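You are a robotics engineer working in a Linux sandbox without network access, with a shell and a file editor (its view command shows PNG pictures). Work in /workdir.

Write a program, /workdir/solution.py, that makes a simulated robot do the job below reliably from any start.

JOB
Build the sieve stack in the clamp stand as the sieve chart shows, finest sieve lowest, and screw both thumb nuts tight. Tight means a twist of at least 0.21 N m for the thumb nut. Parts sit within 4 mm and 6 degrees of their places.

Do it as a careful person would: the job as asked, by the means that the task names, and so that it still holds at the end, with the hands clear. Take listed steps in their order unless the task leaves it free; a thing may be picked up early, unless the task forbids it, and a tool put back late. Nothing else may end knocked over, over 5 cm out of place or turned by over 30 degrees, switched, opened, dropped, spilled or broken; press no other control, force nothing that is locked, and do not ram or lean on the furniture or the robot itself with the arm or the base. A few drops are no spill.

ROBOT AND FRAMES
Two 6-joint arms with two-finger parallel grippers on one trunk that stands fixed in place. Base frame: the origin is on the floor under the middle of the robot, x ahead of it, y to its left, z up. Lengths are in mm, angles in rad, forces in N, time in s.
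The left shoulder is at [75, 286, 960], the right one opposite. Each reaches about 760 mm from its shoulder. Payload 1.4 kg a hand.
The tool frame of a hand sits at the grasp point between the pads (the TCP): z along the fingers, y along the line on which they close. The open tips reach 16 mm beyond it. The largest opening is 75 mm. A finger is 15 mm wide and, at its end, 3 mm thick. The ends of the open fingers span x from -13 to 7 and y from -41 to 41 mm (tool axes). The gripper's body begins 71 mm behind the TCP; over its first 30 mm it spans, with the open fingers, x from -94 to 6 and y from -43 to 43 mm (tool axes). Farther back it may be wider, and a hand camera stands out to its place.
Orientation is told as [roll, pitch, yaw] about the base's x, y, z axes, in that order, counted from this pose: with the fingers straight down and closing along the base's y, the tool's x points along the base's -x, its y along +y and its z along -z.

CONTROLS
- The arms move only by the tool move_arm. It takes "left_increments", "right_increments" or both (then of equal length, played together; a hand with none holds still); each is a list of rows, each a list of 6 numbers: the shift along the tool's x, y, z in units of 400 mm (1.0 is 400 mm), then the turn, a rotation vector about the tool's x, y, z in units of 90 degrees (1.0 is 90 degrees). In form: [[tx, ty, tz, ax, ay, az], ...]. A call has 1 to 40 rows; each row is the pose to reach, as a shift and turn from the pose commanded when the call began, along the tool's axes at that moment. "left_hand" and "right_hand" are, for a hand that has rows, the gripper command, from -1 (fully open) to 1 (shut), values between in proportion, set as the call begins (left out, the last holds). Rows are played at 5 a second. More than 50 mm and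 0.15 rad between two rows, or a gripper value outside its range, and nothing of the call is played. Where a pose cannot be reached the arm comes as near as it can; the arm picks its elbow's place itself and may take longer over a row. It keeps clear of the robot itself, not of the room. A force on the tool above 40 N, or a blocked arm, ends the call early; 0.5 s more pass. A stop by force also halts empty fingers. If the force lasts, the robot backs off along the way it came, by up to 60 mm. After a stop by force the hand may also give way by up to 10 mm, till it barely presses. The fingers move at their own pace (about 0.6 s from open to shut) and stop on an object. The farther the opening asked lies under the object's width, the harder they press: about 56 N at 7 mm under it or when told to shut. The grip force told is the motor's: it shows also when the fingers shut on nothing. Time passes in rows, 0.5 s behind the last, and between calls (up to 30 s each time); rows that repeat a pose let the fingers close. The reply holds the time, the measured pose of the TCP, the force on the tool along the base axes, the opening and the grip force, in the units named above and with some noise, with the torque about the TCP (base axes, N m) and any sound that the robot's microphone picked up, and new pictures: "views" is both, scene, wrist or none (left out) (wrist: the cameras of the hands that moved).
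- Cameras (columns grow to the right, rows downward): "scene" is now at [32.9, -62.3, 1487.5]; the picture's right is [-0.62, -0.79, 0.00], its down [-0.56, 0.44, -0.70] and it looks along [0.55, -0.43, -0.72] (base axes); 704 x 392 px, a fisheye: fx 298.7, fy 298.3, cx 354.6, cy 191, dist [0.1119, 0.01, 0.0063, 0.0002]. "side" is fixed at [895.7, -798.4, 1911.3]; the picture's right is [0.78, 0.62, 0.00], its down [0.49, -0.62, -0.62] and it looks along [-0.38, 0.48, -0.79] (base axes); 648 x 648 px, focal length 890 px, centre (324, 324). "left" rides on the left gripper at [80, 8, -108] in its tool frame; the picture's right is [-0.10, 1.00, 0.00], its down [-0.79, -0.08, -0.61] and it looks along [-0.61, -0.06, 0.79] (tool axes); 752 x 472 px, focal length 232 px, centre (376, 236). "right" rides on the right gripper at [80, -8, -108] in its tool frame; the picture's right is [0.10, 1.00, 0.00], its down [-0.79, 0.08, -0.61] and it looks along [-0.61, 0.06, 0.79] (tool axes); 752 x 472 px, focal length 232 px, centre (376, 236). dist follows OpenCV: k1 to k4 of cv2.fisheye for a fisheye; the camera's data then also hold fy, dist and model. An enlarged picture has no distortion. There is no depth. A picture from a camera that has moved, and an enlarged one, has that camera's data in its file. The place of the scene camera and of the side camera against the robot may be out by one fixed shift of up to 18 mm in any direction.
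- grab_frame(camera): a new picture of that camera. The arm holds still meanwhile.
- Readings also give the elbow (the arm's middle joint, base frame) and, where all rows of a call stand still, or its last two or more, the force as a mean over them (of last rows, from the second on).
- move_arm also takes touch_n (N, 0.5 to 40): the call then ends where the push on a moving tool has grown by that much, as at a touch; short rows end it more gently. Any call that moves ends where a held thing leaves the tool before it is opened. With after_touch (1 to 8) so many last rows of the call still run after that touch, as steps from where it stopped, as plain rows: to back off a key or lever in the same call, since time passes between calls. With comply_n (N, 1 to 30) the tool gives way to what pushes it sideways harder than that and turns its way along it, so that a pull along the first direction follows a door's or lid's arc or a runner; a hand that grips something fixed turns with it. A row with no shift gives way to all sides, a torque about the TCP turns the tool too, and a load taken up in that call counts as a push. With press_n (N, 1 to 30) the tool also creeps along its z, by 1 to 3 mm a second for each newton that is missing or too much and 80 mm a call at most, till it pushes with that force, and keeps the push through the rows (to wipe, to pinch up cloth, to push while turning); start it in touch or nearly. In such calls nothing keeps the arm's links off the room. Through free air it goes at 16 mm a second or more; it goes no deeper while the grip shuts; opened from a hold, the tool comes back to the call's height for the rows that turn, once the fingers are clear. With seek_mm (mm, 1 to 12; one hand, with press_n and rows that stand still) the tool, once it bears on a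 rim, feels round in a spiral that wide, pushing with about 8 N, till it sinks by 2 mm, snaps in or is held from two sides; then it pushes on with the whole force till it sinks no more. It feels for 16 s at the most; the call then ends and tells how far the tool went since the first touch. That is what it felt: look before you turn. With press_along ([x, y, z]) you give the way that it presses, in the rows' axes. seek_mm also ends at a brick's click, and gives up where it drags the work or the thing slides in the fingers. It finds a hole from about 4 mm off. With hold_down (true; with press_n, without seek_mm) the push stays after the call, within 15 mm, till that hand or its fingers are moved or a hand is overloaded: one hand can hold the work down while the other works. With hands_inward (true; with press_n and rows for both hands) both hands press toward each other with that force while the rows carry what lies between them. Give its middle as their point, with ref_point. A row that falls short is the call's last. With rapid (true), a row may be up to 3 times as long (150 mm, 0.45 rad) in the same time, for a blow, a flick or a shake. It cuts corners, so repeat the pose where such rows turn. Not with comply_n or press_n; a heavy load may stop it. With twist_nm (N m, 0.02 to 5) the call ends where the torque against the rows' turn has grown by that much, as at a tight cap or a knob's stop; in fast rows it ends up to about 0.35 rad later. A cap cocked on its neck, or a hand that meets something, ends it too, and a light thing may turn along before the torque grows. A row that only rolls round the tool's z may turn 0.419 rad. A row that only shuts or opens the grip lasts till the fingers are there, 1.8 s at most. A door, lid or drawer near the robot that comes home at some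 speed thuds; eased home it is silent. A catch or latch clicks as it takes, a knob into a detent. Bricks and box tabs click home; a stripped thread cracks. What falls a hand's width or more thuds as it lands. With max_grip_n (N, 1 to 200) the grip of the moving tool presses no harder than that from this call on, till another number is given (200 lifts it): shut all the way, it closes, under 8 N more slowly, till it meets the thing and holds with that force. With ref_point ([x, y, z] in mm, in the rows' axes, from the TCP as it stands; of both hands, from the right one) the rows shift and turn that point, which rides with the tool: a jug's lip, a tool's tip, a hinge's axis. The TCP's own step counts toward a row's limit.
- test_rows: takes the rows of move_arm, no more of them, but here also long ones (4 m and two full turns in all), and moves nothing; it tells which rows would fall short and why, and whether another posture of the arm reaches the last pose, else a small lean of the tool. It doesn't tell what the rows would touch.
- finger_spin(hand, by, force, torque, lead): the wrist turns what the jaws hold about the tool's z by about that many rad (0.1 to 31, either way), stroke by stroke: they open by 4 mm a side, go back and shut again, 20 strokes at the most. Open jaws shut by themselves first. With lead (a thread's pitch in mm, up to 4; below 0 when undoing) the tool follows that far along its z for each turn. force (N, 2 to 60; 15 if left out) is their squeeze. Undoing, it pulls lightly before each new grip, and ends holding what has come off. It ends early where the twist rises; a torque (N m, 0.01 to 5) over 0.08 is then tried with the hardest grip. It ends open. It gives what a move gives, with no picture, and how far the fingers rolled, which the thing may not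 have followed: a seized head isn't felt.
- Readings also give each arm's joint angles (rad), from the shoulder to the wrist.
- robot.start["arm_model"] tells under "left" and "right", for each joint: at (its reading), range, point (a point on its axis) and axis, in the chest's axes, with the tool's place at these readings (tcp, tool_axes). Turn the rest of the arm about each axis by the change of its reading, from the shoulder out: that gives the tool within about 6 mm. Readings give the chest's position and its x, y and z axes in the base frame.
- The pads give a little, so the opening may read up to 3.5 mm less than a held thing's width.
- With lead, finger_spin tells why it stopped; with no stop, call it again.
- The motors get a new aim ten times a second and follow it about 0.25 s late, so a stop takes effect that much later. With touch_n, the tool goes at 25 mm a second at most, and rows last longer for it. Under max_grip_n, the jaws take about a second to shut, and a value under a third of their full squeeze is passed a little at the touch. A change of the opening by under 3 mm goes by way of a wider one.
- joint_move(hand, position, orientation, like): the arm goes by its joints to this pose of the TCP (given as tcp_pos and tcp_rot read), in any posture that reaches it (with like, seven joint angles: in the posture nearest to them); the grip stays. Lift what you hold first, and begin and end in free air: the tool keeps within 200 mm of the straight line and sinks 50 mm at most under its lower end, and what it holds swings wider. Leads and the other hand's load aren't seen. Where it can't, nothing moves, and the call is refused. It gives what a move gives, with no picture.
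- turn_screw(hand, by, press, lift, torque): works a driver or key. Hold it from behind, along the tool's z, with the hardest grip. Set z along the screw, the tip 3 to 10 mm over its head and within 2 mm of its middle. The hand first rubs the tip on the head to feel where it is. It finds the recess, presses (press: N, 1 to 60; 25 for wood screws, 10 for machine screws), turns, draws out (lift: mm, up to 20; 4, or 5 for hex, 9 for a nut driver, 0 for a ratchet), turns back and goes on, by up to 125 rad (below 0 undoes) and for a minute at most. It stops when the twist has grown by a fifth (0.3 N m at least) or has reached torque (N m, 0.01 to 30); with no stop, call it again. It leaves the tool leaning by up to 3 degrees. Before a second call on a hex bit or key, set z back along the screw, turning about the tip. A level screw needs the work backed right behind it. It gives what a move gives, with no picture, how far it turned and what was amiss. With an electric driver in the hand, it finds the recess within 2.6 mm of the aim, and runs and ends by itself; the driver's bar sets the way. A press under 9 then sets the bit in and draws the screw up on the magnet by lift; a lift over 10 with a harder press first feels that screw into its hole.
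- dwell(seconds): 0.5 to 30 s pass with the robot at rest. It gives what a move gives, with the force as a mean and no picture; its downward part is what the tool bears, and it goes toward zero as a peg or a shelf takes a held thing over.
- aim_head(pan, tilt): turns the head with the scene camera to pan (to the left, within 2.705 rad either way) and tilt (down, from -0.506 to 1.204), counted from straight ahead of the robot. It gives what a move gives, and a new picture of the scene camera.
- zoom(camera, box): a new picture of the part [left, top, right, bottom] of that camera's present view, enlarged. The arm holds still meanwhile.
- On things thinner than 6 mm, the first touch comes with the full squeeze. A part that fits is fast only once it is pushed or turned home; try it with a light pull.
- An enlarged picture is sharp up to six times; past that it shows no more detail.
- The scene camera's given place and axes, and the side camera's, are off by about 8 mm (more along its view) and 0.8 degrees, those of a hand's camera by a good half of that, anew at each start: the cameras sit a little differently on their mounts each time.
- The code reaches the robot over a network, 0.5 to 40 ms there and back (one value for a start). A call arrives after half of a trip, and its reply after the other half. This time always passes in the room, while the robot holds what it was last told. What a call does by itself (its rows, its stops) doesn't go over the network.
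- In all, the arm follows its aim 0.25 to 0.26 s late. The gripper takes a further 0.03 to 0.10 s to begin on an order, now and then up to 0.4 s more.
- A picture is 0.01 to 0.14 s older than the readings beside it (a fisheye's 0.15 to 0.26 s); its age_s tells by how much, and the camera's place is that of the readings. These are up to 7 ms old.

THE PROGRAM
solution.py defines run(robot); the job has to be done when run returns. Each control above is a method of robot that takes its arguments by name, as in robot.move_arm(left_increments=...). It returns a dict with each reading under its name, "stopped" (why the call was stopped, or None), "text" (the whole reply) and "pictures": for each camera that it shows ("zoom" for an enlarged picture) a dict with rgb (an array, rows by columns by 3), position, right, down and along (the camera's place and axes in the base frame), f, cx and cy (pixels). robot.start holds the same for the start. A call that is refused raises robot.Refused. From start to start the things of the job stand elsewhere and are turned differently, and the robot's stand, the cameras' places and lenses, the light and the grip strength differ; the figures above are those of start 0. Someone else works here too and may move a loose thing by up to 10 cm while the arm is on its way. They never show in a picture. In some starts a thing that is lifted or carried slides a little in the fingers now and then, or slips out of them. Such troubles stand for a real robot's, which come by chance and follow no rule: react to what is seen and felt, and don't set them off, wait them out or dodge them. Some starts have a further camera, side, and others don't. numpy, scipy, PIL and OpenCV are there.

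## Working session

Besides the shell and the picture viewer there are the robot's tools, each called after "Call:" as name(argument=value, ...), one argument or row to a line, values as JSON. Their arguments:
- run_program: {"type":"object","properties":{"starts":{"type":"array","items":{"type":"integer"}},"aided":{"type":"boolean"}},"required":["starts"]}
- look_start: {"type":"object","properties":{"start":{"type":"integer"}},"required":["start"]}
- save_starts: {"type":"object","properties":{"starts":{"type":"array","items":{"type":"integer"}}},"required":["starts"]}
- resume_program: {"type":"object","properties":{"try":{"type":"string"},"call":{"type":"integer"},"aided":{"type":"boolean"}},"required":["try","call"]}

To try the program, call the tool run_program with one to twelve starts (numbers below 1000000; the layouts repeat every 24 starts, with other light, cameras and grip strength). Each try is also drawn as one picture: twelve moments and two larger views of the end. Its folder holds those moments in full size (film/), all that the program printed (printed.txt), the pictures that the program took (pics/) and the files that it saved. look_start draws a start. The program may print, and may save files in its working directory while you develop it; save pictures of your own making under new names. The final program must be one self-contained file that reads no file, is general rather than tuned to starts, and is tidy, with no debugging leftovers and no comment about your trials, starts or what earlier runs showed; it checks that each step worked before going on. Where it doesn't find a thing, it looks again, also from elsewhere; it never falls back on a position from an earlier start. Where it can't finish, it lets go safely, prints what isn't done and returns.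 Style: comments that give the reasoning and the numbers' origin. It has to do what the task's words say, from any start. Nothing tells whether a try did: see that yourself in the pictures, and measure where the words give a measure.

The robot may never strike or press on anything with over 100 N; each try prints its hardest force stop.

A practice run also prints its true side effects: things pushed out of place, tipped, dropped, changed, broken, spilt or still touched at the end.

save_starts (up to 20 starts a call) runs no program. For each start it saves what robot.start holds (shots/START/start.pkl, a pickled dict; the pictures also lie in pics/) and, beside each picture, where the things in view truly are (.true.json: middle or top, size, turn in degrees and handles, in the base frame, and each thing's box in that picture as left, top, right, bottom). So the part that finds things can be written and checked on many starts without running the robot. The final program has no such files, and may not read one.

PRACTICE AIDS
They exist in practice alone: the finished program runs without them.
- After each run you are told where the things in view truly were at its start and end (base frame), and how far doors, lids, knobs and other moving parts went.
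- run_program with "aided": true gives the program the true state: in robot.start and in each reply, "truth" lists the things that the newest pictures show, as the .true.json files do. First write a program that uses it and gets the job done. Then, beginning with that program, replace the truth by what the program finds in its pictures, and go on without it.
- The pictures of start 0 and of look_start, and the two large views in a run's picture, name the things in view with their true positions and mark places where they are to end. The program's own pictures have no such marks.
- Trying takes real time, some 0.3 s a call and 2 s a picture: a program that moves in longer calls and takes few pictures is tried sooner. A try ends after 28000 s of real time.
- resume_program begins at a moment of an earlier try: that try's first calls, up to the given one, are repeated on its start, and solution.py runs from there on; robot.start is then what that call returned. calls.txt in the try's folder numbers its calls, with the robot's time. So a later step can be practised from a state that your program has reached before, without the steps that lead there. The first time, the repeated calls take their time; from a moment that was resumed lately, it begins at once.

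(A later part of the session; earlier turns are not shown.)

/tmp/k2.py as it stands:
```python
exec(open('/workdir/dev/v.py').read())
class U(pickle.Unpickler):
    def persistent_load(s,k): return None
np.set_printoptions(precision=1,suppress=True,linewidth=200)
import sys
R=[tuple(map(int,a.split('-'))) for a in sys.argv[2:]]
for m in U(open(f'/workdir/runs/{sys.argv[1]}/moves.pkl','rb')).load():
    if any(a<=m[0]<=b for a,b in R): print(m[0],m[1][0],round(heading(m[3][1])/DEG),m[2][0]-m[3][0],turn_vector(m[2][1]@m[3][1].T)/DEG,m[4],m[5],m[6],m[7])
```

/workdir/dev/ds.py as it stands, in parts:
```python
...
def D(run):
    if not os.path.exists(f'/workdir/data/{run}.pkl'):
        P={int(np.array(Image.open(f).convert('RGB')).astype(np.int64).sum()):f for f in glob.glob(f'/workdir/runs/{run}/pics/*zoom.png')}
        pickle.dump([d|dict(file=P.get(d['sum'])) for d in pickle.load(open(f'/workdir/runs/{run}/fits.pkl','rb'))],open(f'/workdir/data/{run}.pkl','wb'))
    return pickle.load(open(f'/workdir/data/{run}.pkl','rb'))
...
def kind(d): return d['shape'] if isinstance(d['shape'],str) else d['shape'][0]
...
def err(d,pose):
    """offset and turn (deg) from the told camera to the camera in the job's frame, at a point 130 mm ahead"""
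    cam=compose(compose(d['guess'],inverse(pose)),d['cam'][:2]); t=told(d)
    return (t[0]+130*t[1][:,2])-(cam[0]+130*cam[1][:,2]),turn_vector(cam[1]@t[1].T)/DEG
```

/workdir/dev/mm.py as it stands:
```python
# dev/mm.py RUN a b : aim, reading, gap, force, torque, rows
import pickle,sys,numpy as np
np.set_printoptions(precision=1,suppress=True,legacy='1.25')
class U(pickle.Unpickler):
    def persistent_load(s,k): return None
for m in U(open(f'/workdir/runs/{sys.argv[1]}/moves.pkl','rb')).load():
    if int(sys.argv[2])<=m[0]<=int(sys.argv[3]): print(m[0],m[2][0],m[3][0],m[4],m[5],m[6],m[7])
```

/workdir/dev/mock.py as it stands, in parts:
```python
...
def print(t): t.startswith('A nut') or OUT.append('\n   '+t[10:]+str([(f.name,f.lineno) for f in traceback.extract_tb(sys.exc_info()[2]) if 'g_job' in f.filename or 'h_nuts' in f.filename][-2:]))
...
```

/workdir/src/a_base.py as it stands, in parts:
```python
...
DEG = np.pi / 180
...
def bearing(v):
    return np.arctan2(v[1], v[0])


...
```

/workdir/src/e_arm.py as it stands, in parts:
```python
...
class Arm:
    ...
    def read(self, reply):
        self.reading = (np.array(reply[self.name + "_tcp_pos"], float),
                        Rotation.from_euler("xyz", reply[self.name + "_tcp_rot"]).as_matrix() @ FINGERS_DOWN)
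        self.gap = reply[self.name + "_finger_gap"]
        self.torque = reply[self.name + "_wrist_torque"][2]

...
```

View /workdir/runs/037_start61/film.png

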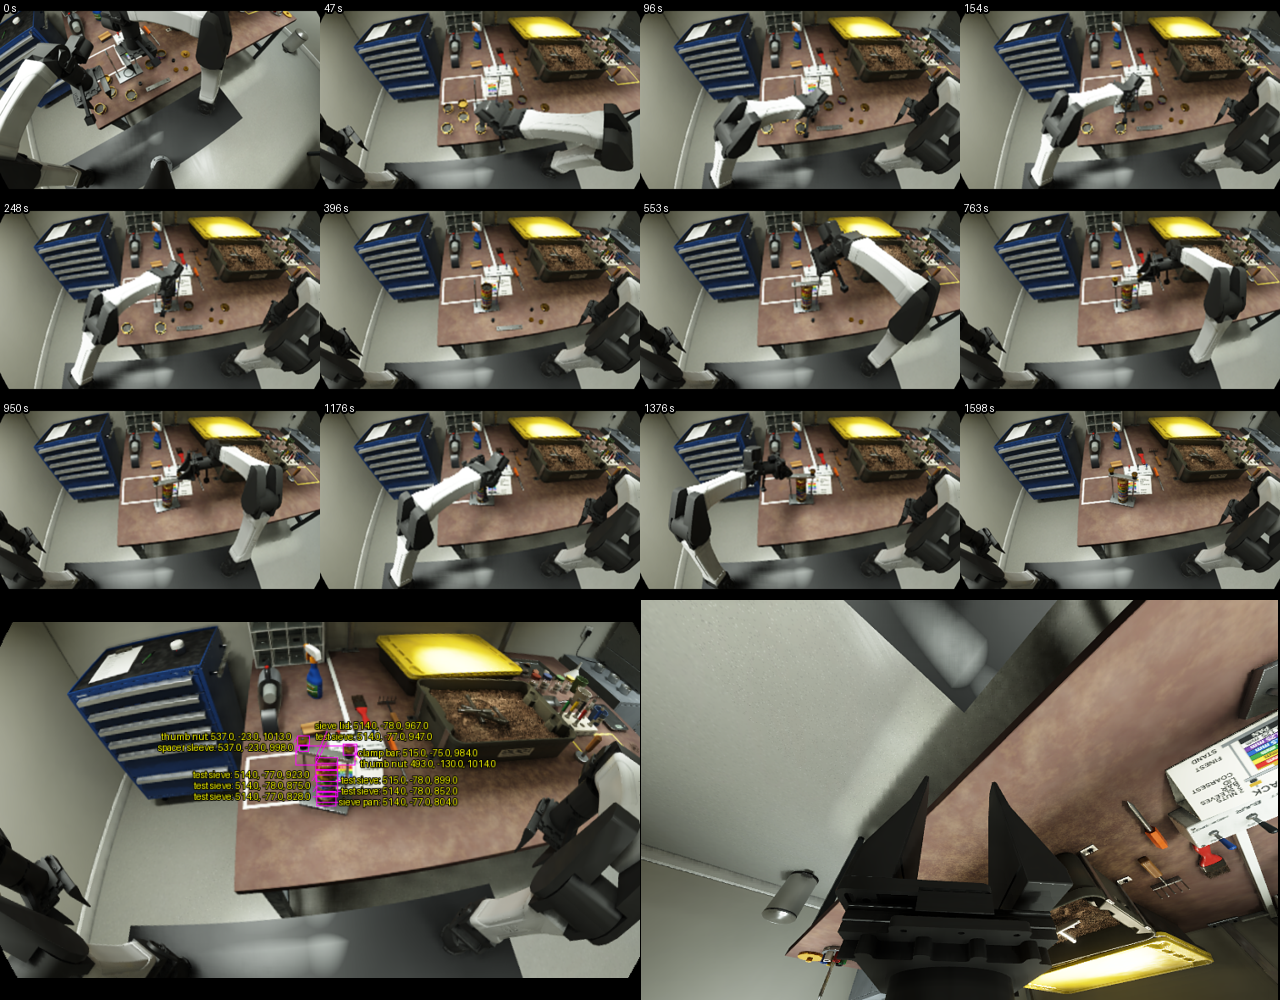

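```bash
cd /workdir; grep -v "ASM\| r[0-9.]* s\|miss\|lowered" runs/037_start61/log.txt | cut -c1-170 | sed 's/nut None st None//'
```

```text
  22 survey 13 of 13 bench 771.2 [466.3 -92.1 771.2]
== checkpoint 22 t 47 wall 75
22 t=47 PICK pan [494.1  46.6 771.2] left tilt 44 yaw -44/-7 ease 14
  held gap 35.1 hold [19.7  0.4 19.8] offset [ 6.   9.8 -6.8] skew [-0.1 -4.4  0.1]
== checkpoint 67 t 130 wall 152
67 t=130 PICK 0.125 mm sieve [405.7  47.1 771.2] left tilt 44 yaw -36/-7 ease 14
  held gap 35.3 hold [20.1  0.1 19.5] offset [ 4.   7.8 -8.1] skew [-0.7 -4.3  0.2]
== checkpoint 99 t 167 wall 191
99 t=167 PICK 0.25 mm sieve [ 481.  -321.7  771.2] right tilt 38 yaw -3/9 ease 16
  held gap 34.0 hold [16.5 -0.3 21.5] offset [-4.5  6.2  3.1] skew [-0.7  0.4 -0.2]
== checkpoint 128 t 210 wall 250
128 t=210 PICK 0.5 mm sieve [474.6 135.6 771.2] left tilt 38 yaw -22/-11 ease 15
  held gap 35.6 hold [17.3  0.4 21. ] offset [ 4.   7.7 -7. ] skew [ 0.2 -4.4  0.5]
== checkpoint 164 t 257 wall 310
164 t=257 PICK 1 mm sieve [328.  -41.8 771.2] right tilt 38 yaw 44/9 ease 15
  held gap 34.4 hold [17.  -0.2 20.8] offset [-1.2  7.5  4.6] skew [-1.2 -0.5  0.8]
== checkpoint 192 t 301 wall 373
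192 t=301 PICK 2 mm sieve [ 449.3 -225.   771.2] right tilt 38 yaw 11/9 ease 15
  held gap 35.3 hold [17.2 -0.1 20.6] offset [-3.3  5.2  3.7] skew [-1.1  0.3  1.2]
== checkpoint 224 t 341 wall 443
224 t=341 PICK 4 mm sieve [345.6 139.7 771.2] left tilt 44 yaw -29/-15 ease 14
  held gap 34.8 hold [19.6  0.  19.4] offset [ 6.9  4.1 -8.3] skew [-0.3 -4.5  0.3]
== checkpoint 255 t 387 wall 516
255 t=387 PICK lid [ 413.8 -460.   771.2] right tilt 38 yaw -24/25 ease 17
  held gap 22.6 hold [14.2  0.1 24.4] offset [-4.3  7.6  4.1] skew [-0.3  0.7  1.5]
== checkpoint 281 t 426 wall 581
281 t=426 PICK bar [ 312.2 -200.5  771.2] right tilt 38 yaw 87/1 ease 14
  held gap 23.2 hold [ 8.4 -0.1 16.4] offset [-0.8  8.7  1.7] skew [-0.8 -0.1  1.1]
309 t=466 PICK bar [466.3 -92.1 975.2] left tilt 78 yaw 1/-89 ease 14
  held gap 23.2 hold [ 9.3 -0.1 22.6] offset [13.   6.  -6.4] skew [-1.8 -2.2  0.8]
== checkpoint 349 t 520 wall 737
349 t=520 PICK sleeve [ 409.7 -365.1  771.2] right tilt 38 yaw -11/20 ease 16
  held gap 18.7 hold [ 9.1  0.2 19.3] offset [-2.2  7.   3.4] skew [-0.9  0.4  0.7]
== checkpoint 385 t 565 wall 809
385 t=565 PICK sleeve [ 371.  -117.7  771.2] right tilt 38 yaw 30/33 ease 16
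  held gap 17.9 hold [10.4  0.1 18.5] offset [-0.1  6.5  4.4] skew [-1.2 -0.1  1.4]
== checkpoint 419 t 599 wall 870
419 t=599 PICK nut [ 319.9 -394.8  771.2] right tilt 38 yaw -27/20 ease 16
  held gap 26.6 hold [ 8.1 -0.  18.5] offset [-3.   7.5  4.1] skew [-0.5  0.4  1.6]
== checkpoint 450 t 635 wall 935
450 t=635 PICK nut [ 342.4 -339.2  771.2] right tilt 38 yaw -8/33 ease 17
  held gap 26.5 hold [ 8.7  0.1 17.8] offset [-2.5  7.1  3.8] skew [-0.8  0.3  1.6]
== checkpoint 483 t 668 wall 997
  503 rehearsed right [ 82.6  57.2  31.8   6.4 -19.  -44.4] [0.04, 0.0, 0.03, 0.0, 0.02, 0.02]
  507 h 7.00 [-0.3  0.4  0.3] 
  514 h 6.67 [ 1.8 -0.5 -0.3] 
  !! 516 stopped in row 19 (right hand): the held thing left the tool; the commanded pose is now the measured one []
  522 h 6.39 [ 1.3 -0.9 -0.1] 
  527 h 6.04 [ 0.5 -0.5 -1.1] 
  532 h 5.69 [0.4 0.3 0.1] 
  537 h 5.41 [-0.3 -0.5 -0.6] 
  544 h 5.05 [ 1.5  1.  -0.8] 
  549 h 4.61 [ 1.5 -0.1 -0.8] 
  554 h 4.25 [ 0.9 -0.1 -1.2] 
  559 h 3.79 [ 0.   0.4 -0.4] 
  564 h 3.42 [-0.1 -0.2 -1.1] 
  569 h 3.15 [ 1.1 -0.3 -1. ] 
  576 h 2.72 [2.4 0.2 0.5] 
  581 h 2.32 [ 0.5 -0.6 -1. ] 
  586 h 1.98 [ 0.1  0.6 -0.8] 
  591 h 1.62 [ 0.5  0.1 -0.8] 
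  596 h 1.30 [-0.2 -0.6 -0.2] 
  601 h 0.97 [ 0.4  0.5 -1. ] 
  606 h 0.66 [-0.3 -0.3 -1.6] 
== checkpoint 612 t 980 wall 1683
  634 rehearsed left [ 17.6  -5.8 -29.2 -52.6 -76.  -99.4] [0.0, 0.02, 0.04, 0.06, 0.01, 0.02]
  636 h 7.22 [-1.1  0.7  0.9] 
  643 h 6.90 [-1.1  1.8 -0. ] 
  652 h 6.49 [-0.8 -1.4 -2.3] 
  659 h 6.22 [-0.3  2.1  2.2] 
  668 h 5.88 [ 0.3 -1.2 -0.7] 
  673 h 5.56 [ 1.   2.2 -0.9] 
  678 h 5.36 [-0.3 -0.6  0.8] 
  687 h 4.92 [ 1.  -0.2 -0.6] 
  696 h 4.71 [ 1.  -1.7  1. ] 
  705 h 4.42 [1.9 0.3 0. ] 
  716 h 4.21 [ 0.5 -0.8  0.6] 
  721 h 3.92 [ 1.3 -0.3 -0.3] 
  726 h 3.61 [ 0.   2.  -1.3] 
  731 h 3.20 [ 1.8 -0.1 -0.2] 
  738 h 2.84 [ 1.1  1.5 -1.4] 
  743 h 2.56 [0.7 0.7 0.6] 
  748 h 2.11 [1.3 0.8 0.9] 
  753 h 1.93 [-0.1  1.1 -0.7] 
  758 h 1.45 [ 1.4  0.1 -0.9] 
  763 h 1.15 [-0.1 -0.5 -0.9] 
  768 h 0.85 [ 0.   0.1 -2.9] 
  773 h 0.45 [ 0.6  0.2 -0.3] 
  778 h 0.20 [-0.4  0.1 -0.6] 
  799 h 0.00 [-1.   1.2 -0.5] 
  820 h -0.13 [1.6 0.6 0.3] 
  843 h 0.04 [-0.8 -0.2 -2.2] 
A nut is tight at 0.30 N m.
== checkpoint 859 t 1430 wall 2766
  877 survey 0 of 0 bench 771.2 [512.4 -72.3 771.2]
== checkpoint 877 t 1464 wall 2819
  897 rehearsed right [ 77.9  53.5  29.1   4.7 -19.7 -44.1] [0.03, 0.03, 0.04, 0.02, 0.05, 0.03]
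  899 h 0.14 [-0.5 -1.6  0.8] 
  922 h 0.05 [-0.5 -0.4  0. ] 
A nut is tight at 0.69 N m.
== checkpoint 939 t 1549 wall 2981
  958 survey 0 of 0 bench 771.2 [516.2 -77.9 771.2]
== checkpoint 958 t 1583 wall 3034
left 0
calls 961 t 1598.0 wall 3038 {'move_arm': (650, 2490), 'aim_head': (3, 7), 'zoom': (307, 276), 'dwell': (1, 4)}
```

```bash
cd /workdir && export OMP_NUM_THREADS=1 OPENBLAS_NUM_THREADS=1 && cat > dev/dr.py <<'E'
# dev/dr.py RUN a b : arm error (offset, turn) at each look at the stand
exec(open('/workdir/dev/ds.py').read())
np.set_printoptions(precision=1,suppress=True,linewidth=200)
for d in D(sys.argv[1]):
    if kind(d) in('ASM','STAND') and int(sys.argv[2])<=d['n']<=int(sys.argv[3]) and d['file']:
        o,a=err(d,d['pose']); print(d['n'],f"y{bearing(d['cam'][1][:,2])/DEG:.0f} s{d['support']:.2f}",o,a)
E
python3 dev/dr.py 037_start61 483 940 | awk '{printf "%-62s%s", $0, (NR%2?"":"\n")}'; cp /tmp/k2.py dev/k2.py
```

```text
483 y37 s0.69 [-0.2  5.8  7.7] [-1.3 -0.7  1.6]               486 y49 s0.61 [-1.4  5.2  7.1] [-0.7 -0.1  0. ]               
488 y49 s0.66 [-3.8  4.1  7.3] [-0.7 -0.3  0.5]               490 y49 s0.65 [-3.8  4.   7.5] [-0.8 -0.3  0.5]               
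493 y87 s0.61 [-3.3  1.5  7.1] [-0.2 -0.5  1.3]               495 y61 s0.70 [-3.9  3.1  7.7] [-0.6 -0.4  0.6]               
497 y36 s0.70 [-3.3  3.5  8.3] [-1.2 -0.2  0.8]               499 y10 s0.71 [-3.1  5.4  7.5] [-1.8  0.1  1. ]               
501 y-15 s0.72 [-2.6  5.2  6.2] [-2.   0.4  1.2]              503 y-41 s0.67 [-2.2  5.4  4.6] [-1.8  0.8  1. ]              
505 y88 s0.62 [-2.6 -0.3  7.1] [-0.2 -0.4  1.4]               507 y88 s0.64 [-2.9  0.9  7.3] [-0.1 -0.4  1.6]               
512 y88 s0.68 [ 3.5 -2.   7. ] [-0.3 -0.5 -1.7]               514 y85 s0.68 [ 3.7 -2.   7. ] [-0.3 -0.4 -1.9]               
520 y85 s0.69 [ 5.4 -2.1  7. ] [-0.3 -0.4 -2.7]               522 y84 s0.67 [ 5.7 -2.3  6.9] [-0.2 -0.3 -2.7]               
527 y84 s0.66 [ 5.9 -2.5  6.8] [-0.2 -0.4 -2.7]               532 y84 s0.66 [ 5.4 -2.6  7.7] [-0.2 -0.3 -2.7]               
537 y84 s0.67 [ 5.9 -2.3  6.8] [-0.2 -0.3 -2.8]               542 y84 s0.69 [11.1 -3.8  7. ] [-0.3 -0.5 -5.3]               
544 y82 s0.69 [11.5 -3.4  6.8] [-0.3 -0.4 -5.4]               549 y81 s0.68 [11.3 -3.3  7.1] [-0.2 -0.4 -5.4]               
554 y82 s0.69 [11.1 -3.5  7.1] [-0.2 -0.4 -5.2]               559 y82 s0.67 [11.3 -3.6  7. ] [-0.2 -0.4 -5.3]               
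564 y82 s0.67 [11.5 -3.5  7.1] [-0.2 -0.3 -5.3]               569 y82 s0.67 [11.2 -3.5  7. ] [-0.2 -0.4 -5.3]               
574 y82 s0.62 [16.8 -6.2  6.9] [-0.4 -0.5 -7.9]               576 y79 s0.68 [18.5 -5.4  6.9] [-0.2 -0.3 -8.4]               
581 y79 s0.69 [18.7 -5.1  7.2] [-0.2 -0.3 -8.4]               586 y79 s0.70 [18.7 -5.1  6.9] [-0.3 -0.3 -8.4]               
591 y78 s0.69 [18.7 -5.2  6.9] [-0.2 -0.4 -8.4]               596 y79 s0.69 [18.5 -5.3  7.1] [-0.2 -0.4 -8.4]               
601 y79 s0.69 [18.6 -5.5  7. ] [-0.2 -0.4 -8.4]               606 y79 s0.69 [18.6 -5.3  7.1] [-0.2 -0.3 -8.4]               
616 y-23 s0.51 [23.7  3.5 -8.6] [-1.3 -3.3  1.8]              616 y-23 s0.55 [12.9 -9.  -8.5] [-1.5 -3.4 -5.1]              
619 y-23 s0.53 [17.3 -4.1 -8.6] [-1.7 -3.1 -6.8]              619 y-23 s0.60 [15.8 -5.2 -8.6] [-1.7 -3.1 -8.6]              
621 y-23 s0.65 [18.2  0.5 -8.2] [-1.5 -3.  -8.7]              624 y14 s0.64 [17.7  6.8 -0.5] [-1.3 -2.5 -9.2]               
626 y-10 s0.66 [17.4  2.7 -5.7] [-1.3 -2.7 -8.3]              628 y-33 s0.64 [16.7  0.6 -8.5] [-1.3 -3.4 -8. ]              
630 y-56 s0.63 [13.9 -0.7 -9.6] [-1.4 -4.1 -7.9]              632 y-80 s0.66 [11.2 -0.9 -6.8] [-1.4 -4.5 -8. ]              
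634 y-103 s0.64 [ 9.3 -0.3 -1.8] [-1.4 -4.8 -8. ]             636 y14 s0.61 [17.6  7.7 -0.8] [-1.2 -2.7 -8.8]               
641 y14 s0.56 [22.8 11.6 -0.7] [ -1.4  -2.6 -11.5]            643 y11 s0.61 [20.3 12.5 -1.3] [ -1.5  -2.7 -12.5]            
648 y10 s0.60 [27.3 15.6 -1.4] [ -1.2  -2.7 -10.3]            650 y13 s0.65 [29.2 16.4 -1.3] [-1.2 -2.7 -9.2]               
652 y14 s0.66 [28.  16.2 -1.7] [-1.3 -2.6 -8.7]               657 y14 s0.65 [32.2 18.8 -1.5] [-1.2 -2.6 -8.1]               
659 y15 s0.65 [32.4 19.4 -1.1] [-1.2 -2.5 -7.9]               664 y15 s0.66 [38.2 21.5 -1.3] [-1.1 -2.6 -6.3]               
666 y16 s0.66 [38.3 21.7 -1.5] [-1.  -2.7 -6.1]               668 y17 s0.66 [37.9 22.  -1.9] [-1.1 -2.7 -5.8]               
673 y17 s0.66 [39.3 22.8 -1.8] [-1.1 -2.7 -5.9]               678 y17 s0.64 [39.4 22.9 -1.6] [-1.1 -2.7 -5.8]               
683 y17 s0.64 [45.8 25.4 -2. ] [-0.9 -2.6 -3.4]               685 y19 s0.65 [46.3 25.3 -1.9] [-1.  -2.7 -3. ]               
687 y20 s0.66 [45.8 25.2 -2. ] [-1.  -2.7 -3.1]               692 y20 s0.65 [49.4 26.5 -1.9] [-0.9 -2.6 -1.6]               
694 y21 s0.64 [49.6 26.5 -2. ] [-0.8 -2.6 -1.4]               696 y22 s0.64 [49.7 26.7 -2.2] [-0.9 -2.7 -1.2]               
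701 y22 s0.60 [58.7 30.3 -2. ] [-0.7 -2.6  2. ]               703 y25 s0.62 [59.6 30.  -2.3] [-0.7 -2.8  2.7]               
705 y26 s0.64 [60.2 30.2 -2.4] [-0.7 -2.7  3.2]               710 y26 s0.58 [69.9 33.5 -2.7] [-0.4 -2.7  6.8]               
712 y30 s0.63 [71.4 32.7 -2.8] [-0.4 -2.7  7.9]               714 y31 s0.64 [71.6 32.9 -2.9] [-0.5 -2.8  8.3]               
716 y31 s0.63 [72.4 32.9 -2.6] [-0.4 -2.8  8.7]               721 y32 s0.65 [72.6 33.1 -2.8] [-0.4 -2.8  8.9]               
726 y32 s0.64 [72.6 32.6 -2. ] [-0.3 -2.7  8.9]               731 y32 s0.64 [72.8 34.2 -3.4] [-0.6 -2.9  8.5]               
736 y31 s0.65 [73.  33.8 -2.8] [-0.5 -2.8  8.5]               738 y31 s0.65 [73.3 33.9 -2.7] [-0.5 -2.7  8.6]               
743 y32 s0.64 [73.7 34.3 -2.5] [-0.5 -2.8  8.3]               748 y31 s0.64 [73.7 34.7 -2.3] [-0.6 -2.7  7.9]               
753 y31 s0.63 [74.  35.1 -2.4] [-0.6 -2.7  7.8]               758 y31 s0.64 [74.2 35.4 -2.6] [-0.6 -2.7  7.6]               
763 y31 s0.63 [74.3 34.8 -2.9] [-0.6 -2.7  7. ]               768 y30 s0.63 [74.3 35.  -2.3] [-0.6 -2.7  6.4]               
773 y29 s0.64 [74.3 35.2 -2.5] [-0.6 -2.7  6.4]               778 y29 s0.64 [75.1 35.4 -2.6] [-0.6 -2.7  6.1]               
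799 y29 s0.63 [75.1 35.9 -2.5] [-0.6 -2.7  5.8]               820 y29 s0.61 [75.6 36.5 -3.1] [-0.4 -2.7  6. ]               
841 y29 s0.58 [75.9 36.6 -3.6] [-0.1 -2.9  6.8]               843 y29 s0.63 [76.5 36.3 -3.5] [-0.2 -2.9  7. ]               
854 y-33 s0.31 [ 68.2  30.1 -13.3] [ 1.2 -0.8 10.2]           854 y-33 s0.58 [ 72.7  29.1 -12.9] [ 0.1 -3.8 15.9]           
872 y-18 s0.63 [10.2 13.4 -8.3] [-1.5 -2.6  0.6]              873 y-17 s0.66 [10.3 14.9 -7.9] [-1.5 -2.9  1. ]              
876 y-10 s0.65 [-0.9 11.7  4.4] [-1.6  0.2  2.5]              877 y-8 s0.68 [-1.4 10.7  4.8] [-1.7  0.   2.2]               
880 y44 s0.68 [-4.   3.3  8.4] [-0.4 -0.7  0.8]               882 y44 s0.63 [-4.9  4.8  7.8] [-0.2 -0.4  0.9]               
884 y44 s0.66 [-4.3  4.4  7.8] [-0.4 -0.3  0.9]               887 y82 s0.60 [-3.6  3.8  7.9] [ 0.9 -0.7  1.1]               
889 y57 s0.62 [-4.   3.3  8.1] [-0.1 -0.5  1.2]               891 y33 s0.66 [-3.8  4.4  8.6] [-0.8 -0.3  1.5]               
893 y8 s0.66 [-3.6  5.3  7.4] [-1.3 -0.1  1.7]                895 y-16 s0.65 [-3.7  6.8  6. ] [-1.5  0.2  2.2]              
897 y-40 s0.64 [-3.1  5.7  4.5] [-1.1  0.9  2.2]              899 y82 s0.62 [-3.8  3.1  7.9] [ 0.8 -0.7  1.3]               
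920 y82 s0.42 [-6.5 -0.3  7.4] [-0.1 -1.   3.8]               920 y82 s0.66 [-7.   0.7  7.4] [ 0.1 -0.6  5.9]               
922 y87 s0.66 [-7.3  0.9  7.4] [ 0.2 -0.7  6. ]               
```

View /workdir/runs/037_start84/film.png

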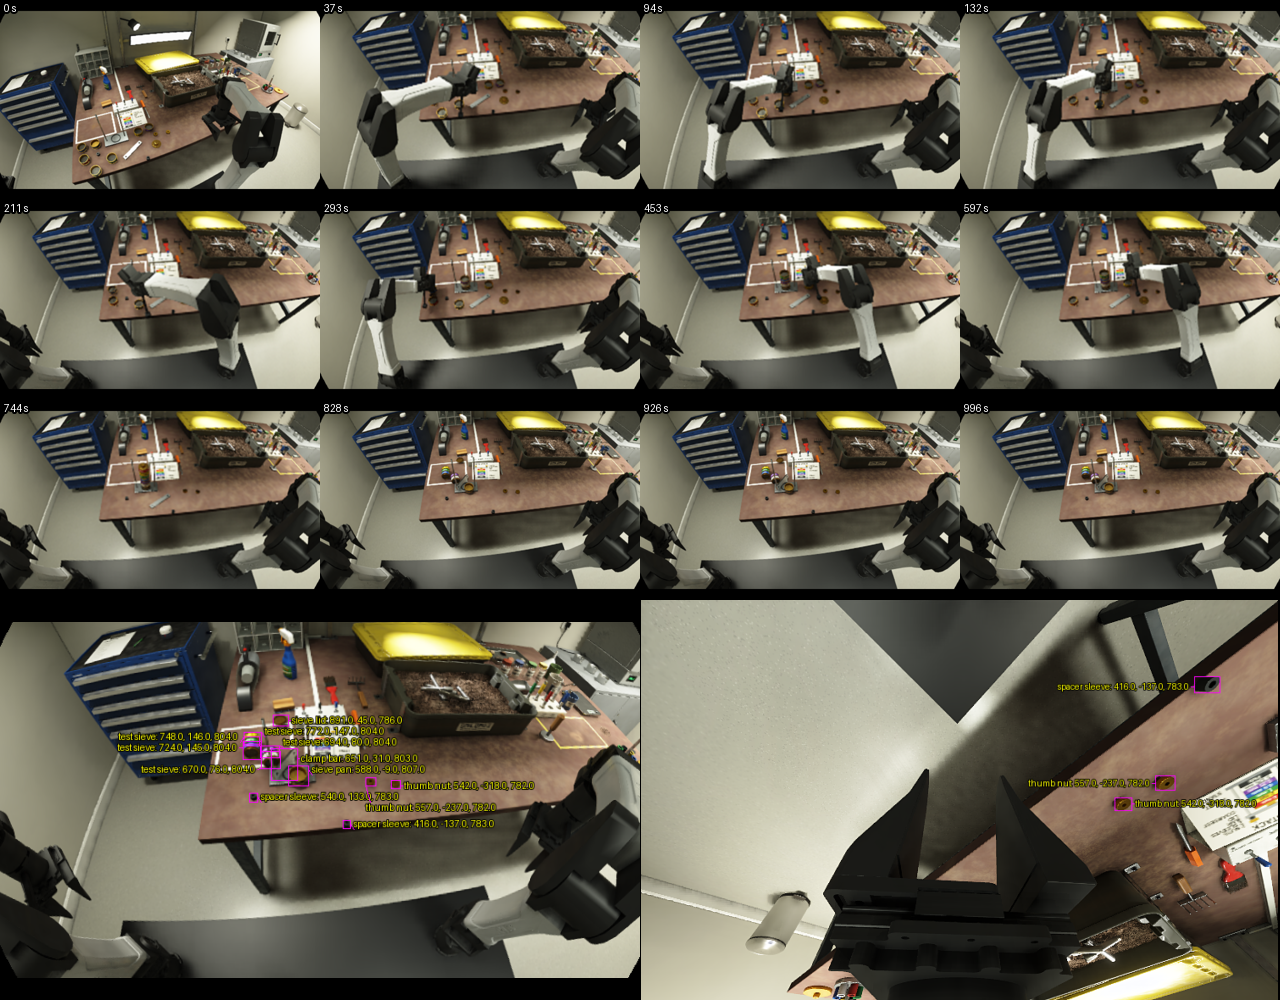

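```bash
cd /workdir && grep "PICK\|Could\|!!\|survey\|held gap" runs/037_start84/log.txt | cut -c1-210; awk '/PICK bar/{f=1} f' runs/037_start84/log.txt | head -42 | cut -c1-150
```

```text
  24 survey 13 of 13 bench 784.6 [621.7  19.2 784.6]
24 t=51 PICK pan [621.4 152.7 784.6] left tilt 44 yaw -15/-8 ease 14
  held gap 35.0 hold [19.5  0.2 19.4] offset [-8.6 -9.8 -7.6] skew [ 6.1 -0.5 -1.6]
58 t=111 PICK 0.125 mm sieve [439.7 167.  784.6] left tilt 44 yaw -19/-8 ease 14
  held gap 34.7 hold [19.2 -0.1 19.1] offset [ -7.7 -13.5  -8.7] skew [ 6.  -1.2 -1.3]
111 t=165 PICK 0.25 mm sieve [ 625.  -207.   784.6] right tilt 44 yaw 9/8 ease 15
115 Could not fit the 0.25 mm sieve: the 0.25 mm sieve is not where it was seen before.
  134 survey 11 of 11 bench 784.6 [621.5  19.2 784.6]
134 t=211 PICK 0.25 mm sieve [ 647.8 -275.3  784.6] right tilt 48 yaw 2/8 ease 14
  held gap 35.8 hold [22.  -0.1 19.5] offset [-5.1 -9.8 -4.9] skew [-4.   1.9  3. ]
188 t=270 PICK 0.5 mm sieve [623.  241.  784.6] left tilt 46 yaw -6/-8 ease 14
  held gap 35.7 hold [20.1  0.4 19.5] offset [-9.2 -9.1 -6.9] skew [ 6.1  0.5 -1.3]
221 t=317 PICK 1 mm sieve [488.4  66.4 784.6] left tilt 48 yaw -29/-4 ease 13
  held gap 35.8 hold [21.5 -0.2 19.7] offset [ -9.1 -11.5  -7.3] skew [ 6.  -2.  -1.7]
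255 t=356 PICK 2 mm sieve [ 617.7 -130.1  784.6] right tilt 50 yaw 10/12 ease 13
  held gap 35.5 hold [21.9 -0.3 19.1] offset [-6.2 -6.7 -4.9] skew [-4.6  0.3  2.2]
318 Could not fit the 2 mm sieve: the 2 mm sieve does not come to rest over its seat.
  349 survey 8 of 8 bench 784.6 [621.6  19.2 784.6]
349 t=492 PICK 2 mm sieve [ 625.2 -128.   784.6] right tilt 52 yaw 10/8 ease 11
  held gap 35.5 hold [22.1 -0.1 19.2] offset [-6.8 -8.3 -4.6] skew [-5.1  0.7  3.5]
383 Could not fit the 2 mm sieve: the right arm falls short.
  417 survey 8 of 8 bench 784.6 [621.5  19.2 784.6]
417 t=587 PICK 2 mm sieve [ 635.2 -126.6  784.6] right tilt 50 yaw 10/12 ease 10
  held gap 35.4 hold [22.8 -0.2 19.1] offset [-7.7 -5.2 -4.6] skew [-4.6  1.   2.6]
451 t=633 PICK 4 mm sieve [531.6 227.2 784.6] left tilt 50 yaw -9/-16 ease 14
  held gap 35.7 hold [21.5  0.5 19.3] offset [ -8.4 -10.9  -7.9] skew [ 6.   0.3 -1. ]
497 t=695 PICK lid [ 492.5 -206.2  784.6] right tilt 52 yaw 12/24 ease 14
  held gap 22.7 hold [16.2 -0.  23. ] offset [-4.2 -6.8 -6. ] skew [-4.5  0.8  1.3]
526 t=736 PICK bar [505.7 -60.8 784.6] left tilt 52 yaw 302/-0 ease 6
  held gap 23.2 hold [ 9.6 -0.1 17.3] offset [ -7.5 -10.4  -3.7] skew [ 5.1 -3.7 -0.7]
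  !! 549 None [('heard', 'thud')]
  !! 551 None [('heard', 'thud, thud')]
  !! 567 None [('heard', 'thud')]
568 t=804 PICK bar [621.5  19.2 988.6] right tilt 80 yaw -0/90 ease 5
572 Could not fit the bar: the right hand's camera does not find the stand.
587 Could not fit the bar: the left hand's camera does not find the stand.
600 Could not fit the bar: the left hand's camera does not find the stand.
613 Could not fit the bar: the left hand's camera does not find the stand.
626 Could not fit the bar: the left hand's camera does not find the stand.
639 Could not fit the bar: the left hand's camera does not find the stand.
652 Could not fit the bar: the left hand's camera does not find the stand.
665 Could not fit the bar: the left hand's camera does not find the stand.
526 t=736 PICK bar [505.7 -60.8 784.6] left tilt 52 yaw 302/-0 ease 6
  530 BAR r25 s0.69 d [-4.8  0.1 24.9] a [1.4 1.9 0. ]  0.5s
  534 BAR r7 s0.72 d [-0.2  0.9  0.4] a [-0.5  1.   0.2]  0.3s
  536 BAR r5 s0.67 d [ 1.2  2.1 -0.8] a [ 0.7 -0.9  0.3]  0.2s
  540 BAR r5 s0.59 d [ 0.6 -2.1  1.3] a [-0.4  0.3 -0. ]  0.2s
  545 BAR r6 s0.67 d [ 0.2  0.8 -1.1] a [ 0.4 -0.1 -0.1]  1.6s
  held gap 23.2 hold [ 9.6 -0.1 17.3] offset [ -7.5 -10.4  -3.7] skew [ 5.1 -3.7 -0.7]
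  547 ASM r20 s0.65 d [ 4.   3.2 -0.3] a [-0.4  0.2  0.1] top [ 0.6 -1. ] 0.9s
  547 BAR r5 s0.69 d [-0.1  0.   0.1] a [ 0.4 -0.  -0. ]  0.5s
  !! 549 None [('heard', 'thud')]
  550 ASM r7 s0.42 d [-0.3  0.5  7.4] a [-0.  -1.2  0.4] top [ 0.8 -1.1] 0.4s
  550 ASM r20 s0.42 d [-0.7 -0.1  2.9] a [-0.1 -1.4  2. ] top [-0.2 -1.4] 1.8s
  550 BAR r3 s0.71 d [ 0.2  0.  -0. ] a [ 0.  -0.1  0.1]  0.2s
  550 miss [ 1.  -0.6  2.1] lean 1.6 gap 23.2 
  !! 551 None [('heard', 'thud, thud')]
  555 ASM r7 s0.39 d [-0.5 -1.4 -0.8] a [-0.  -0.1 -0.1] top [ 0.8 -0.9] 0.4s
  555 ASM r20 s0.39 d [-0.5 -1.4  2.4] a [-0.  -0.1 -0.2] top [ 0.5 -0.9] 1.7s
  555 BAR r3 s0.70 d [ 0.  -0.1 -0. ] a [ 0.5 -0.  -0. ]  0.2s
  555 miss [1.9 1.7 5.3] lean 0.5 gap 23.2 
  558 ASM r7 s0.39 d [ 0.   0.1 -6.1] a [-0.1 -0.1  0.4] top [ 0.2 -1.2] 0.6s
  558 ASM r20 s0.39 d [0.4 0.9 0. ] a [-0.1 -0.2 -1.6] top [ 0.9 -0.9] 1.8s
  558 BAR r3 s0.68 d [ 0.1 -0.  -0. ] a [-0.7  0.  -0.1]  0.2s
  558 miss [ 0.6  1.3 10.9] lean 0.6 gap 23.2 
  560 ASM r7 s0.40 d [-0.9 -1.7  7.6] a [-0.  -0.   0.3] top [ 1.  -0.9] 0.5s
  560 ASM r20 s0.40 d [-0.5 -0.9  7.9] a [-0.  -0.1 -1.7] top [ 0.7 -0.8] 1.9s
  560 BAR r3 s0.66 d [0.  0.1 0.1] a [ 0.6 -0.1  0.1]  0.2s
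  560 miss [ 1.8  3.  -1.5] lean 0.5 gap 23.2 
  564 ASM r7 s0.40 d [-0.  -0.2  1.8] a [0.1 0.2 0.2] top [ 0.9 -0.7] 0.5s
  564 ASM r20 s0.39 d [ 0.  -0.1 -0.1] a [ 0.1  0.1 -0. ] top [ 0.2 -0.8] 1.8s
  564 BAR r3 s0.71 d [-0.3 -0.2 -0.1] a [ 0.4  0.1 -0.3]  0.2s
  564 miss [ 0.  -0.7  1.1] lean 0.5 gap 23.2 
  565 lowered [-0.1 -0.5  2.8] cmd [ 4.  -0.3  4.5]
  566 ASM r7 s0.40 d [ 0.1 -0.2  4.3] a [-0.1 -0.2  0.1] top [ 0.8 -1.1] 0.7s
  566 ASM r20 s0.38 d [ 0.5  0.5 -3.4] a [-0.2 -0.2 -1.7] top [ 0.6 -0.6] 1.9s
  566 BAR r3 s0.66 d [ 0.2 -0.  -0. ] a [-0.2 -0.  -0. ]  0.2s
  566 miss [ 0.7  0.3 -1.4] lean 0.1 gap 23.2 
  !! 567 None [('heard', 'thud')]
568 t=804 PICK bar [621.5  19.2 988.6] right tilt 80 yaw -0/90 ease 5
  572 ASM r20 s0.33 d [17.1 12.2  6.1] a [ 1.3 -0.8  0.1] top [ 0.6 -1.1] 0.8s
  572 ASM r46 s0.35 d [18.  11.9  2. ] a [ 1.3 -1.2  2. ] top [ 0.6 -1.1] 1.1s
572 Could not fit the bar: the right hand's camera does not find the stand.
  587 ASM r45 s0.32 d [29.7 12.  -3.1] a [-1.1  9.6 -2.9] top [ 0.7 -1. ] 3.7s
```

```bash
cd /workdir && export OMP_NUM_THREADS=1 OPENBLAS_NUM_THREADS=1 && cat dev/mv.py; python3 dev/mm.py 037_start84 526 556; python3 dev/mv.py 037_start84 526 556;  python3 dev/mv.py 037_start84 266 300
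```

```text
# dev/mv.py RUN a b : moves in joint space
exec(open('/workdir/dev/refit.py').read().split("if __name__")[0])
np.set_printoptions(precision=1,legacy='1.25')
M=_U(open(rdir(sys.argv[1])+'/moves.pkl','rb')).load(); P={}
for n,a,aim,rd,gap,F,T,k in M:
    b=ARM_BASE*(1,1 if a=='left' else -1,1); qa,sa=posture(b,aim); qr,sr=posture(b,rd)
    if int(sys.argv[2])<=n<=int(sys.argv[3]): print(n,a[0],k,'dA',aim[0]-P[a][0][0],'dR',rd[0]-P[a][1][0],'dqA',np.int32(1e3*(qa-P[a][2])),'dqR',np.int32(1e3*(qr-P[a][3])),'lead',np.int32(1e3*(qa-qr)),round(sa))
    P[a]=aim,rd,qa,qr
527 [165.  444.8 998.9] [166.7 444.4 998. ] 48.2 [-0.9, 0.5, 0.7] [0.0, 0.0, -0.01] (1, 0.2)
528 [ 167.9 -450.7 1000.8] [ 168.5 -450.1 1000.8] 48.6 [-1.2, 1.4, -1.3] [0.0, -0.02, -0.02] (24, 0.1)
529 [491.8 -64.  823.8] [492.  -60.2 825.3] 48.2 [-3.3, 1.2, 0.2] [0.05, 0.01, 0.06] (27, 0.2)
531 [486.5 -62.3 817.6] [489.4 -62.5 823.7] 48.2 [-3.3, 1.7, 0.9] [-0.06, -0.04, -0.03] (2, 0.1)
532 [491.1 -65.9 822.5] [489.  -64.1 823.5] 48.2 [-2.0, 1.5, 1.9] [0.02, 0.03, -0.04] (2, 0.0)
533 [493.3 -66.1 826.4] [491.7 -66.  827.2] 48.2 [1.3, -0.2, 1.4] [0.05, 0.01, -0.01] (2, 0.1)
535 [490.8 -64.3 794.2] [490.6 -62.4 796.1] 48.2 [-0.9, 0.4, 2.2] [0.03, -0.03, 0.02] (5, 0.1)
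537 [491.3 -60.7 796. ] [490.7 -63.7 797.3] 48.3 [-0.5, 0.5, -0.6] [-0.06, 0.0, 0.02] (2, 0.3)
538 [491.8 -58.8 791.9] [492.5 -61.2 796.1] 48.2 [-2.5, 1.4, 1.1] [-0.01, -0.01, -0.02] (2, 0.0)
539 [495.1 -62.8 799.4] [492.7 -62.8 797.9] 48.2 [-0.9, 1.3, -1.6] [0.0, 0.04, -0.01] (2, 0.0)
541 [495.1 -62.8 799.4] [494.3 -63.1 799.1] 23.6 [-0.1, -0.1, 0.4] [-0.03, 0.0, -0.04] (1, 8.5)
542 [495.1 -62.8 799.4] [494.  -63.2 798.9] 23.2 [1.3, -0.8, -0.7] [0.08, 0.12, 0.0] (1, 54.1)
543 [492.4 -62.2 853.4] [491.2 -61.1 847.9] 23.2 [-0.3, -0.1, -3.7] [-0.02, 0.0, -0.01] (6, 55.1)
544 [495.9 -65.7 859.1] [492.5 -62.  850.6] 23.2 [2.7, -2.1, -2.3] [0.05, 0.02, 0.0] (2, 54.4)
546 [535.8   9.1 995.1] [536.3   9.1 994.5] 23.2 [-4.0, 1.8, -1.9] [-0.02, -0.04, 0.04] (16, 54.6)
548 [548.9   9.6 990.2] [546.9  12.3 988.6] 23.2 [-2.9, 1.1, -1.0] [0.06, 0.0, 0.0] (2, 53.9)
549 [610.4  12.1 987.4] [611.4  11.8 988.8] 23.2 [0.9, -1.3, -0.6] [-0.01, -0.01, 0.02] (7, 54.1)
551 [613.2  11.6 997.4] [609.2  12.  989.3] 23.2 [5.0, -2.7, 0.1] [0.02, 0.07, -0.03] (2, 54.6)
552 [613.7  13.4 996.9] [609.5  13.2 989.2] 23.2 [3.0, -1.3, -1.2] [-0.02, 0.06, -0.04] (2, 54.3)
553 [612.   13.1 989.1] [609.4  12.3 989.6] 23.2 [0.0, 0.0, -0.5] [-0.01, 0.03, -0.06] (2, 54.9)
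554 [610.2  12.8 986.5] [610.6  12.9 988.4] 23.2 [0.8, 0.4, 0.2] [-0.02, -0.01, 0.04] (2, 54.6)
556 [612.2   8.  994.9] [608.6  11.8 986.2] 23.2 [3.5, -1.2, 0.0] [0.04, 0.01, 0.05] (2, 54.5)
527 l (1, 0.2) dA [0. 0. 0.] dR [-0.6 -0.2  0.4] dqA [0 0 0 0 0 0] dqR [ 0  4 -3  6  2  2] lead [ 3  1 -3  6  3  7] 157
528 r (24, 0.1) dA [-372.3 -426.2   -8. ] dR [-370.2 -425.1   -1.5] dqA [-1516  -496   340  1230   122  -182] dqR [-1518  -512   340  1221   117  -167] lead [ 4 10 -7  7 -8 -4] 157
529 l (27, 0.2) dA [ 326.8 -508.8 -175.1] dR [ 325.3 -504.6 -172.7] dqA [-1574   826  -139 -1761  -349   147] dqR [-1565   817  -142 -1733  -341   149] lead [ -4   9   0 -21  -4   4] 132
531 l (2, 0.1) dA [-5.3  1.8 -6.1] dR [-2.6 -2.3 -1.6] dqA [ -7   7 -36  92  21 -20] dqR [ -7   8 -36  65   6  -3] lead [ -4   8   0   6  10 -12] 126
532 l (2, 0.0) dA [ 4.6 -3.7  4.8] dR [-0.4 -1.6 -0.2] dqA [ -1   0  -2 -28   1   0] dqR [-2  2 -3  0  1 -4] lead [ -3   6   1 -21  10  -6] 126
533 l (2, 0.1) dA [ 2.3 -0.1  3.9] dR [ 2.7 -1.9  3.7] dqA [ 0 -6  0 -2  1 17] dqR [-2 -1 -7 -2  6  3] lead [  0   2   7 -21   5   7] 126
535 l (5, 0.1) dA [ -2.6   1.8 -32.2] dR [ -1.1   3.6 -31.1] dqA [  8  73  11 -70 -24 -19] dqR [  9  67  22 -82 -15 -10] lead [-1  8 -3 -9 -3 -1] 127
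537 l (2, 0.3) dA [0.5 3.6 1.8] dR [ 0.1 -1.3  1.2] dqA [ -2 -13   3  22  25  19] dqR [-5 -2  0 -2  9  8] lead [ 0 -1 -1 15 12  9] 128
538 l (2, 0.0) dA [ 0.5  1.9 -4.1] dR [ 1.8  2.5 -1.2] dqA [ 2  8 -2  1  2  0] dqR [ 4  2 -3  5  3  1] lead [-1  4  0 11 11  7] 128
539 l (2, 0.0) dA [ 3.3 -4.   7.5] dR [ 0.2 -1.6  1.8] dqA [ -2  -7   0 -21   0  -3] dqR [-2 -1 -3  1  1  0] lead [ -1  -1   2 -11  11   5] 128
541 l (1, 8.5) dA [0. 0. 0.] dR [ 1.6 -0.3  1.2] dqA [0 0 0 0 0 0] dqR [ 0  0  0 -6  4  0] lead [-1 -1  3 -5  6  5] 128
542 l (1, 54.1) dA [0. 0. 0.] dR [-0.3 -0.1 -0.2] dqA [0 0 0 0 0 0] dqR [ 0  0  1 -1  0  0] lead [ 0 -1  1 -4  6  5] 128
543 l (6, 55.1) dA [-2.7  0.6 54. ] dR [-2.8  2.1 49. ] dqA [   0 -123  -37  173   -4   -5] dqR [   0 -115  -36  173    0    0] lead [ 0 -9  0 -3  0  0] 121
544 l (2, 54.4) dA [ 3.5 -3.5  5.7] dR [ 1.3 -0.9  2.7] dqA [  0  -2   0 -28  -5  -1] dqR [ 0 -2 -1 -3  0 -1] lead [  0  -9   2 -28  -3   0] 121
546 l (16, 54.6) dA [ 39.9  74.7 136. ] dR [ 43.8  71.1 143.9] dqA [ -31 -128 -425  683  786 -666] dqR [ -31 -135 -424  656  785 -672] lead [ 0 -2  1  0 -2  5] 60
548 l (2, 53.9) dA [13.1  0.5 -4.9] dR [10.6  3.2 -5.9] dqA [ 21  16   9 -61 -21  -7] dqR [ 20  19  -1 -32 -17   0] lead [  0  -4  12 -29  -6  -1] 61
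549 l (7, 54.1) dA [61.5  2.5 -2.9] dR [64.5 -0.5  0.2] dqA [  70  302 -514  213  -52   61] dqR [  69  309 -528  199  -50   51] lead [  1 -11  27 -16  -7   8] 14
551 l (2, 54.6) dA [ 2.7 -0.5 10.1] dR [-2.2  0.2  0.5] dqA [ -6 -49  85 -88  33 -18] dqR [ -3 -45  92 -64   9  -3] lead [ -1 -16  20 -39  16  -5] 20
552 l (2, 54.3) dA [ 0.6  1.8 -0.5] dR [ 0.3  1.2 -0.1] dqA [ 1  0  2 -2  1 16] dqR [  0  -7  16 -13   4   1] lead [  0  -8   6 -29  14   9] 20
553 l (2, 54.9) dA [-1.7 -0.3 -7.9] dR [-0.1 -0.9  0.4] dqA [ 0 12 -5 14 -3 -4] dqR [-2  0  0 -2  5  0] lead [  1   3   1 -12   5   5] 20
554 l (2, 54.6) dA [-1.8 -0.3 -2.5] dR [ 1.2  0.6 -1.2] dqA [  2   2  -2  11 -15   1] dqR [ 2  4 -4  0 -3  0] lead [ 1  0  4 -1 -7  6] 19
556 l (2, 54.5) dA [ 2.  -4.8  8.4] dR [-2.  -1.1 -2.2] dqA [ -2 -19  23 -40  -5 -17] dqR [-1 -4 12 -2 -4 -4] lead [  0 -14  14 -39  -9  -6] 21
267 r (1, 0.1) dA [0. 0. 0.] dR [6.4 1.2 6.4] dqA [0 0 0 0 0 0] dqR [ -3  -1   0 -36   8  -4] lead [ 0  6 -1 23  5 -1] 123
268 r (1, 0.1) dA [0. 0. 0.] dR [0.  0.  0.1] dqA [0 0 0 0 0 0] dqR [0 0 0 0 0 0] lead [ 0  6 -1 23  5 -1] 123
269 r (5, 0.0) dA [ 4.4  0.2 57.2] dR [-1.7 -0.7 46. ] dqA [  -1 -113  -41  129   -3    5] dqR [   0 -100  -40  153   -1    0] lead [ 0 -5 -2  0  3  2] 116
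271 r (13, 0.0) dA [-72.2 151.  107.1] dR [-72.9 152.9 115.1] dqA [ 331  -45 -442  624 -198  215] dqR [ 333  -64 -432  615 -193  218] lead [ -3  13 -13   8  -1   0] 54
273 r (3, 0.0) dA [ 8.6 -4.8 -9.4] dR [  7.   -3.8 -12.1] dqA [-15  44 -49  29  -3  20] dqR [-13  41 -33  17   0  12] lead [ -5  17 -28  20  -5   7] 49
274 r (7, 0.1) dA [62.4 -1.  -7.9] dR [73.7  2.4  3. ] dqA [ -70  414 -736  325   63  -69] dqR [ -71  396 -707  262   45  -54] lead [ -4  35 -57  83  12  -7] 1
276 r (3, 0.1) dA [11.8  7.1 -0.2] dR [  2.2   1.  -12.6] dqA [   0  -80  206 -208    0    2] dqR [  -2  -68  196 -150    9   -4] lead [ -1  23 -47  25   3  -1] 8
277 r (2, 0.0) dA [ -3.5  -3.5 -10.2] dR [4.3 2.7 0.2] dqA [  1  13  -5  28 -14  13] dqR [  1  13 -15 -15  -7   7] lead [ -2  23 -37  69  -3   5] 8
278 r (2, 0.0) dA [-1.1  1.4 -1.3] dR [0.6 0.2 0. ] dqA [ -1   2  -2   2  19 -19] dqR [-1  3 -6  1  3  0] lead [ -2  21 -33  70  11 -12] 7
279 r (2, 0.1) dA [-0.1 -0.3 -0.3] dR [-2.2 -1.4 -0.9] dqA [ 0  1 -2  2 -4 -1] dqR [ 0  2 -9 20  2 -7] lead [ -1  21 -26  52   5  -7] 7
281 r (2, 0.1) dA [-16.1  -9.2 -24. ] dR [4.1 1.9 0.9] dqA [  -2  118 -208  224   15   -6] dqR [  -1   86 -177   97    2   -2] lead [ -2  53 -58 178  17 -11] 1
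282 r (3, 0.1) dA [-0.8  0.6 -1.4] dR [ -3.6  -1.3 -12.5] dqA [0 2 0 2 2 1] dqR [   0   78 -131   95    3   -3] lead [ -2 -22  71  85  16  -6] 1
283 r (3, 0.0) dA [0.1 0.2 7.8] dR [ 0.4  0.  10.9] dqA [  0 -13   0   2   0   7] dqR [  0 -19   5  -3  -1   1] lead [ -2 -16  66  91  18   0] 1
284 r (3, 0.2) dA [-0.5 -0.   1.1] dR [-1.7 -1.2 -0.3] dqA [ 0 -2  0  2  3 -4] dqR [ -1 -45  89 -41   4  -2] lead [ -1  26 -23 134  17  -2] 1
286 r (2, 0.0) dA [-12.   -6.5 -33.8] dR [ 9.2  5.  -5.4] dqA [ 0 48 -2 51  4 -5] dqR [  0  16  12 -64  -1   0] lead [ -1  58 -37 251  24  -6] 1
287 r (3, 0.0) dA [-0.1  0.9  5.1] dR [2.  1.4 0.1] dqA [ 0 -8  0  2  2  9] dqR [ -1  28 -53  19   4   3] lead [  0  21  14 233  22   0] 1
288 r (3, 0.1) dA [-0.4 -0.5 -1.5] dR [-12.1  -6.5 -14.6] dqA [ 0  2  0  1 -2 -9] dqR [  0 -50 119  -3   0   0] lead [   0   74 -104  238   19   -9] 1
289 r (4, 0.0) dA [ 0.1 -0.4 -1.4] dR [10.5  7.7 11.9] dqA [ 0  2  0  0 -2  1] dqR [  2 -13  22 -82  -1  -1] lead [  -2   90 -127  321   17   -5] 1
291 r (3, 0.1) dA [-10.5  -1.5  -1.5] dR [-12.3  -4.4  -0.8] dqA [ 1 -5  0 45 20 -4] dqR [  2 -12  -7  74   7   0] lead [  -3   96 -119  291   30  -10] 1
292 r (3, 0.0) dA [ 0.2 -0.3 -0.4] dR [3.9 1.8 0.8] dqA [-1  0  0  0  2  1] dqR [ -1  42 -82  30   2   1] lead [ -3  54 -37 261  30 -10] 1
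293 r (3, 0.1) dA [-0.2  0.3 -0. ] dR [-1.5  0.3 -0.6] dqA [ 0  0  0  0  1 -3] dqR [ 0 -2  3  3  6  0] lead [ -2  57 -41 257  25 -14] 1
294 r (3, 0.1) dA [ 1.  -1.9  0.2] dR [-1.6 -2.4  0.2] dqA [  0   0   0   0 -12  -2] dqR [ 0 -1 -4 16 -3  0] lead [ -1  58 -36 240  16 -16] 1
296 r (3, 0.0) dA [-12.1  -7.3 -13.1] dR [ 3.1  3.5 -2.7] dqA [  5  15   0  58 -28  36] dqR [  5  13  -6 -18 -18  27] lead [ -1  60 -30 318   6  -6] 1
297 r (3, 0.1) dA [ 0.4 -1.3  0. ] dR [ 0.9 -1.8  0. ] dqA [  0   0   0   0   0 -20] dqR [-1 -5 12 -7 -6  0] lead [  0  66 -42 325  13 -26] 1
298 r (3, 0.2) dA [-1.5  2.7 -0.3] dR [0.6 1.5 0.7] dqA [ 0  0  0  0 16 -2] dqR [  0  38 -79  40   3  -2] lead [  0  27  36 285  26 -26] 1
299 r (3, 0.0) dA [ 0.5 -1.   0.1] dR [-6.8 -4.5 -4.6] dqA [ 0  0  0  0 -5 -2] dqR [  0 -41  82  -7   0  -5] lead [  0  69 -45 292  20 -23] 1
```

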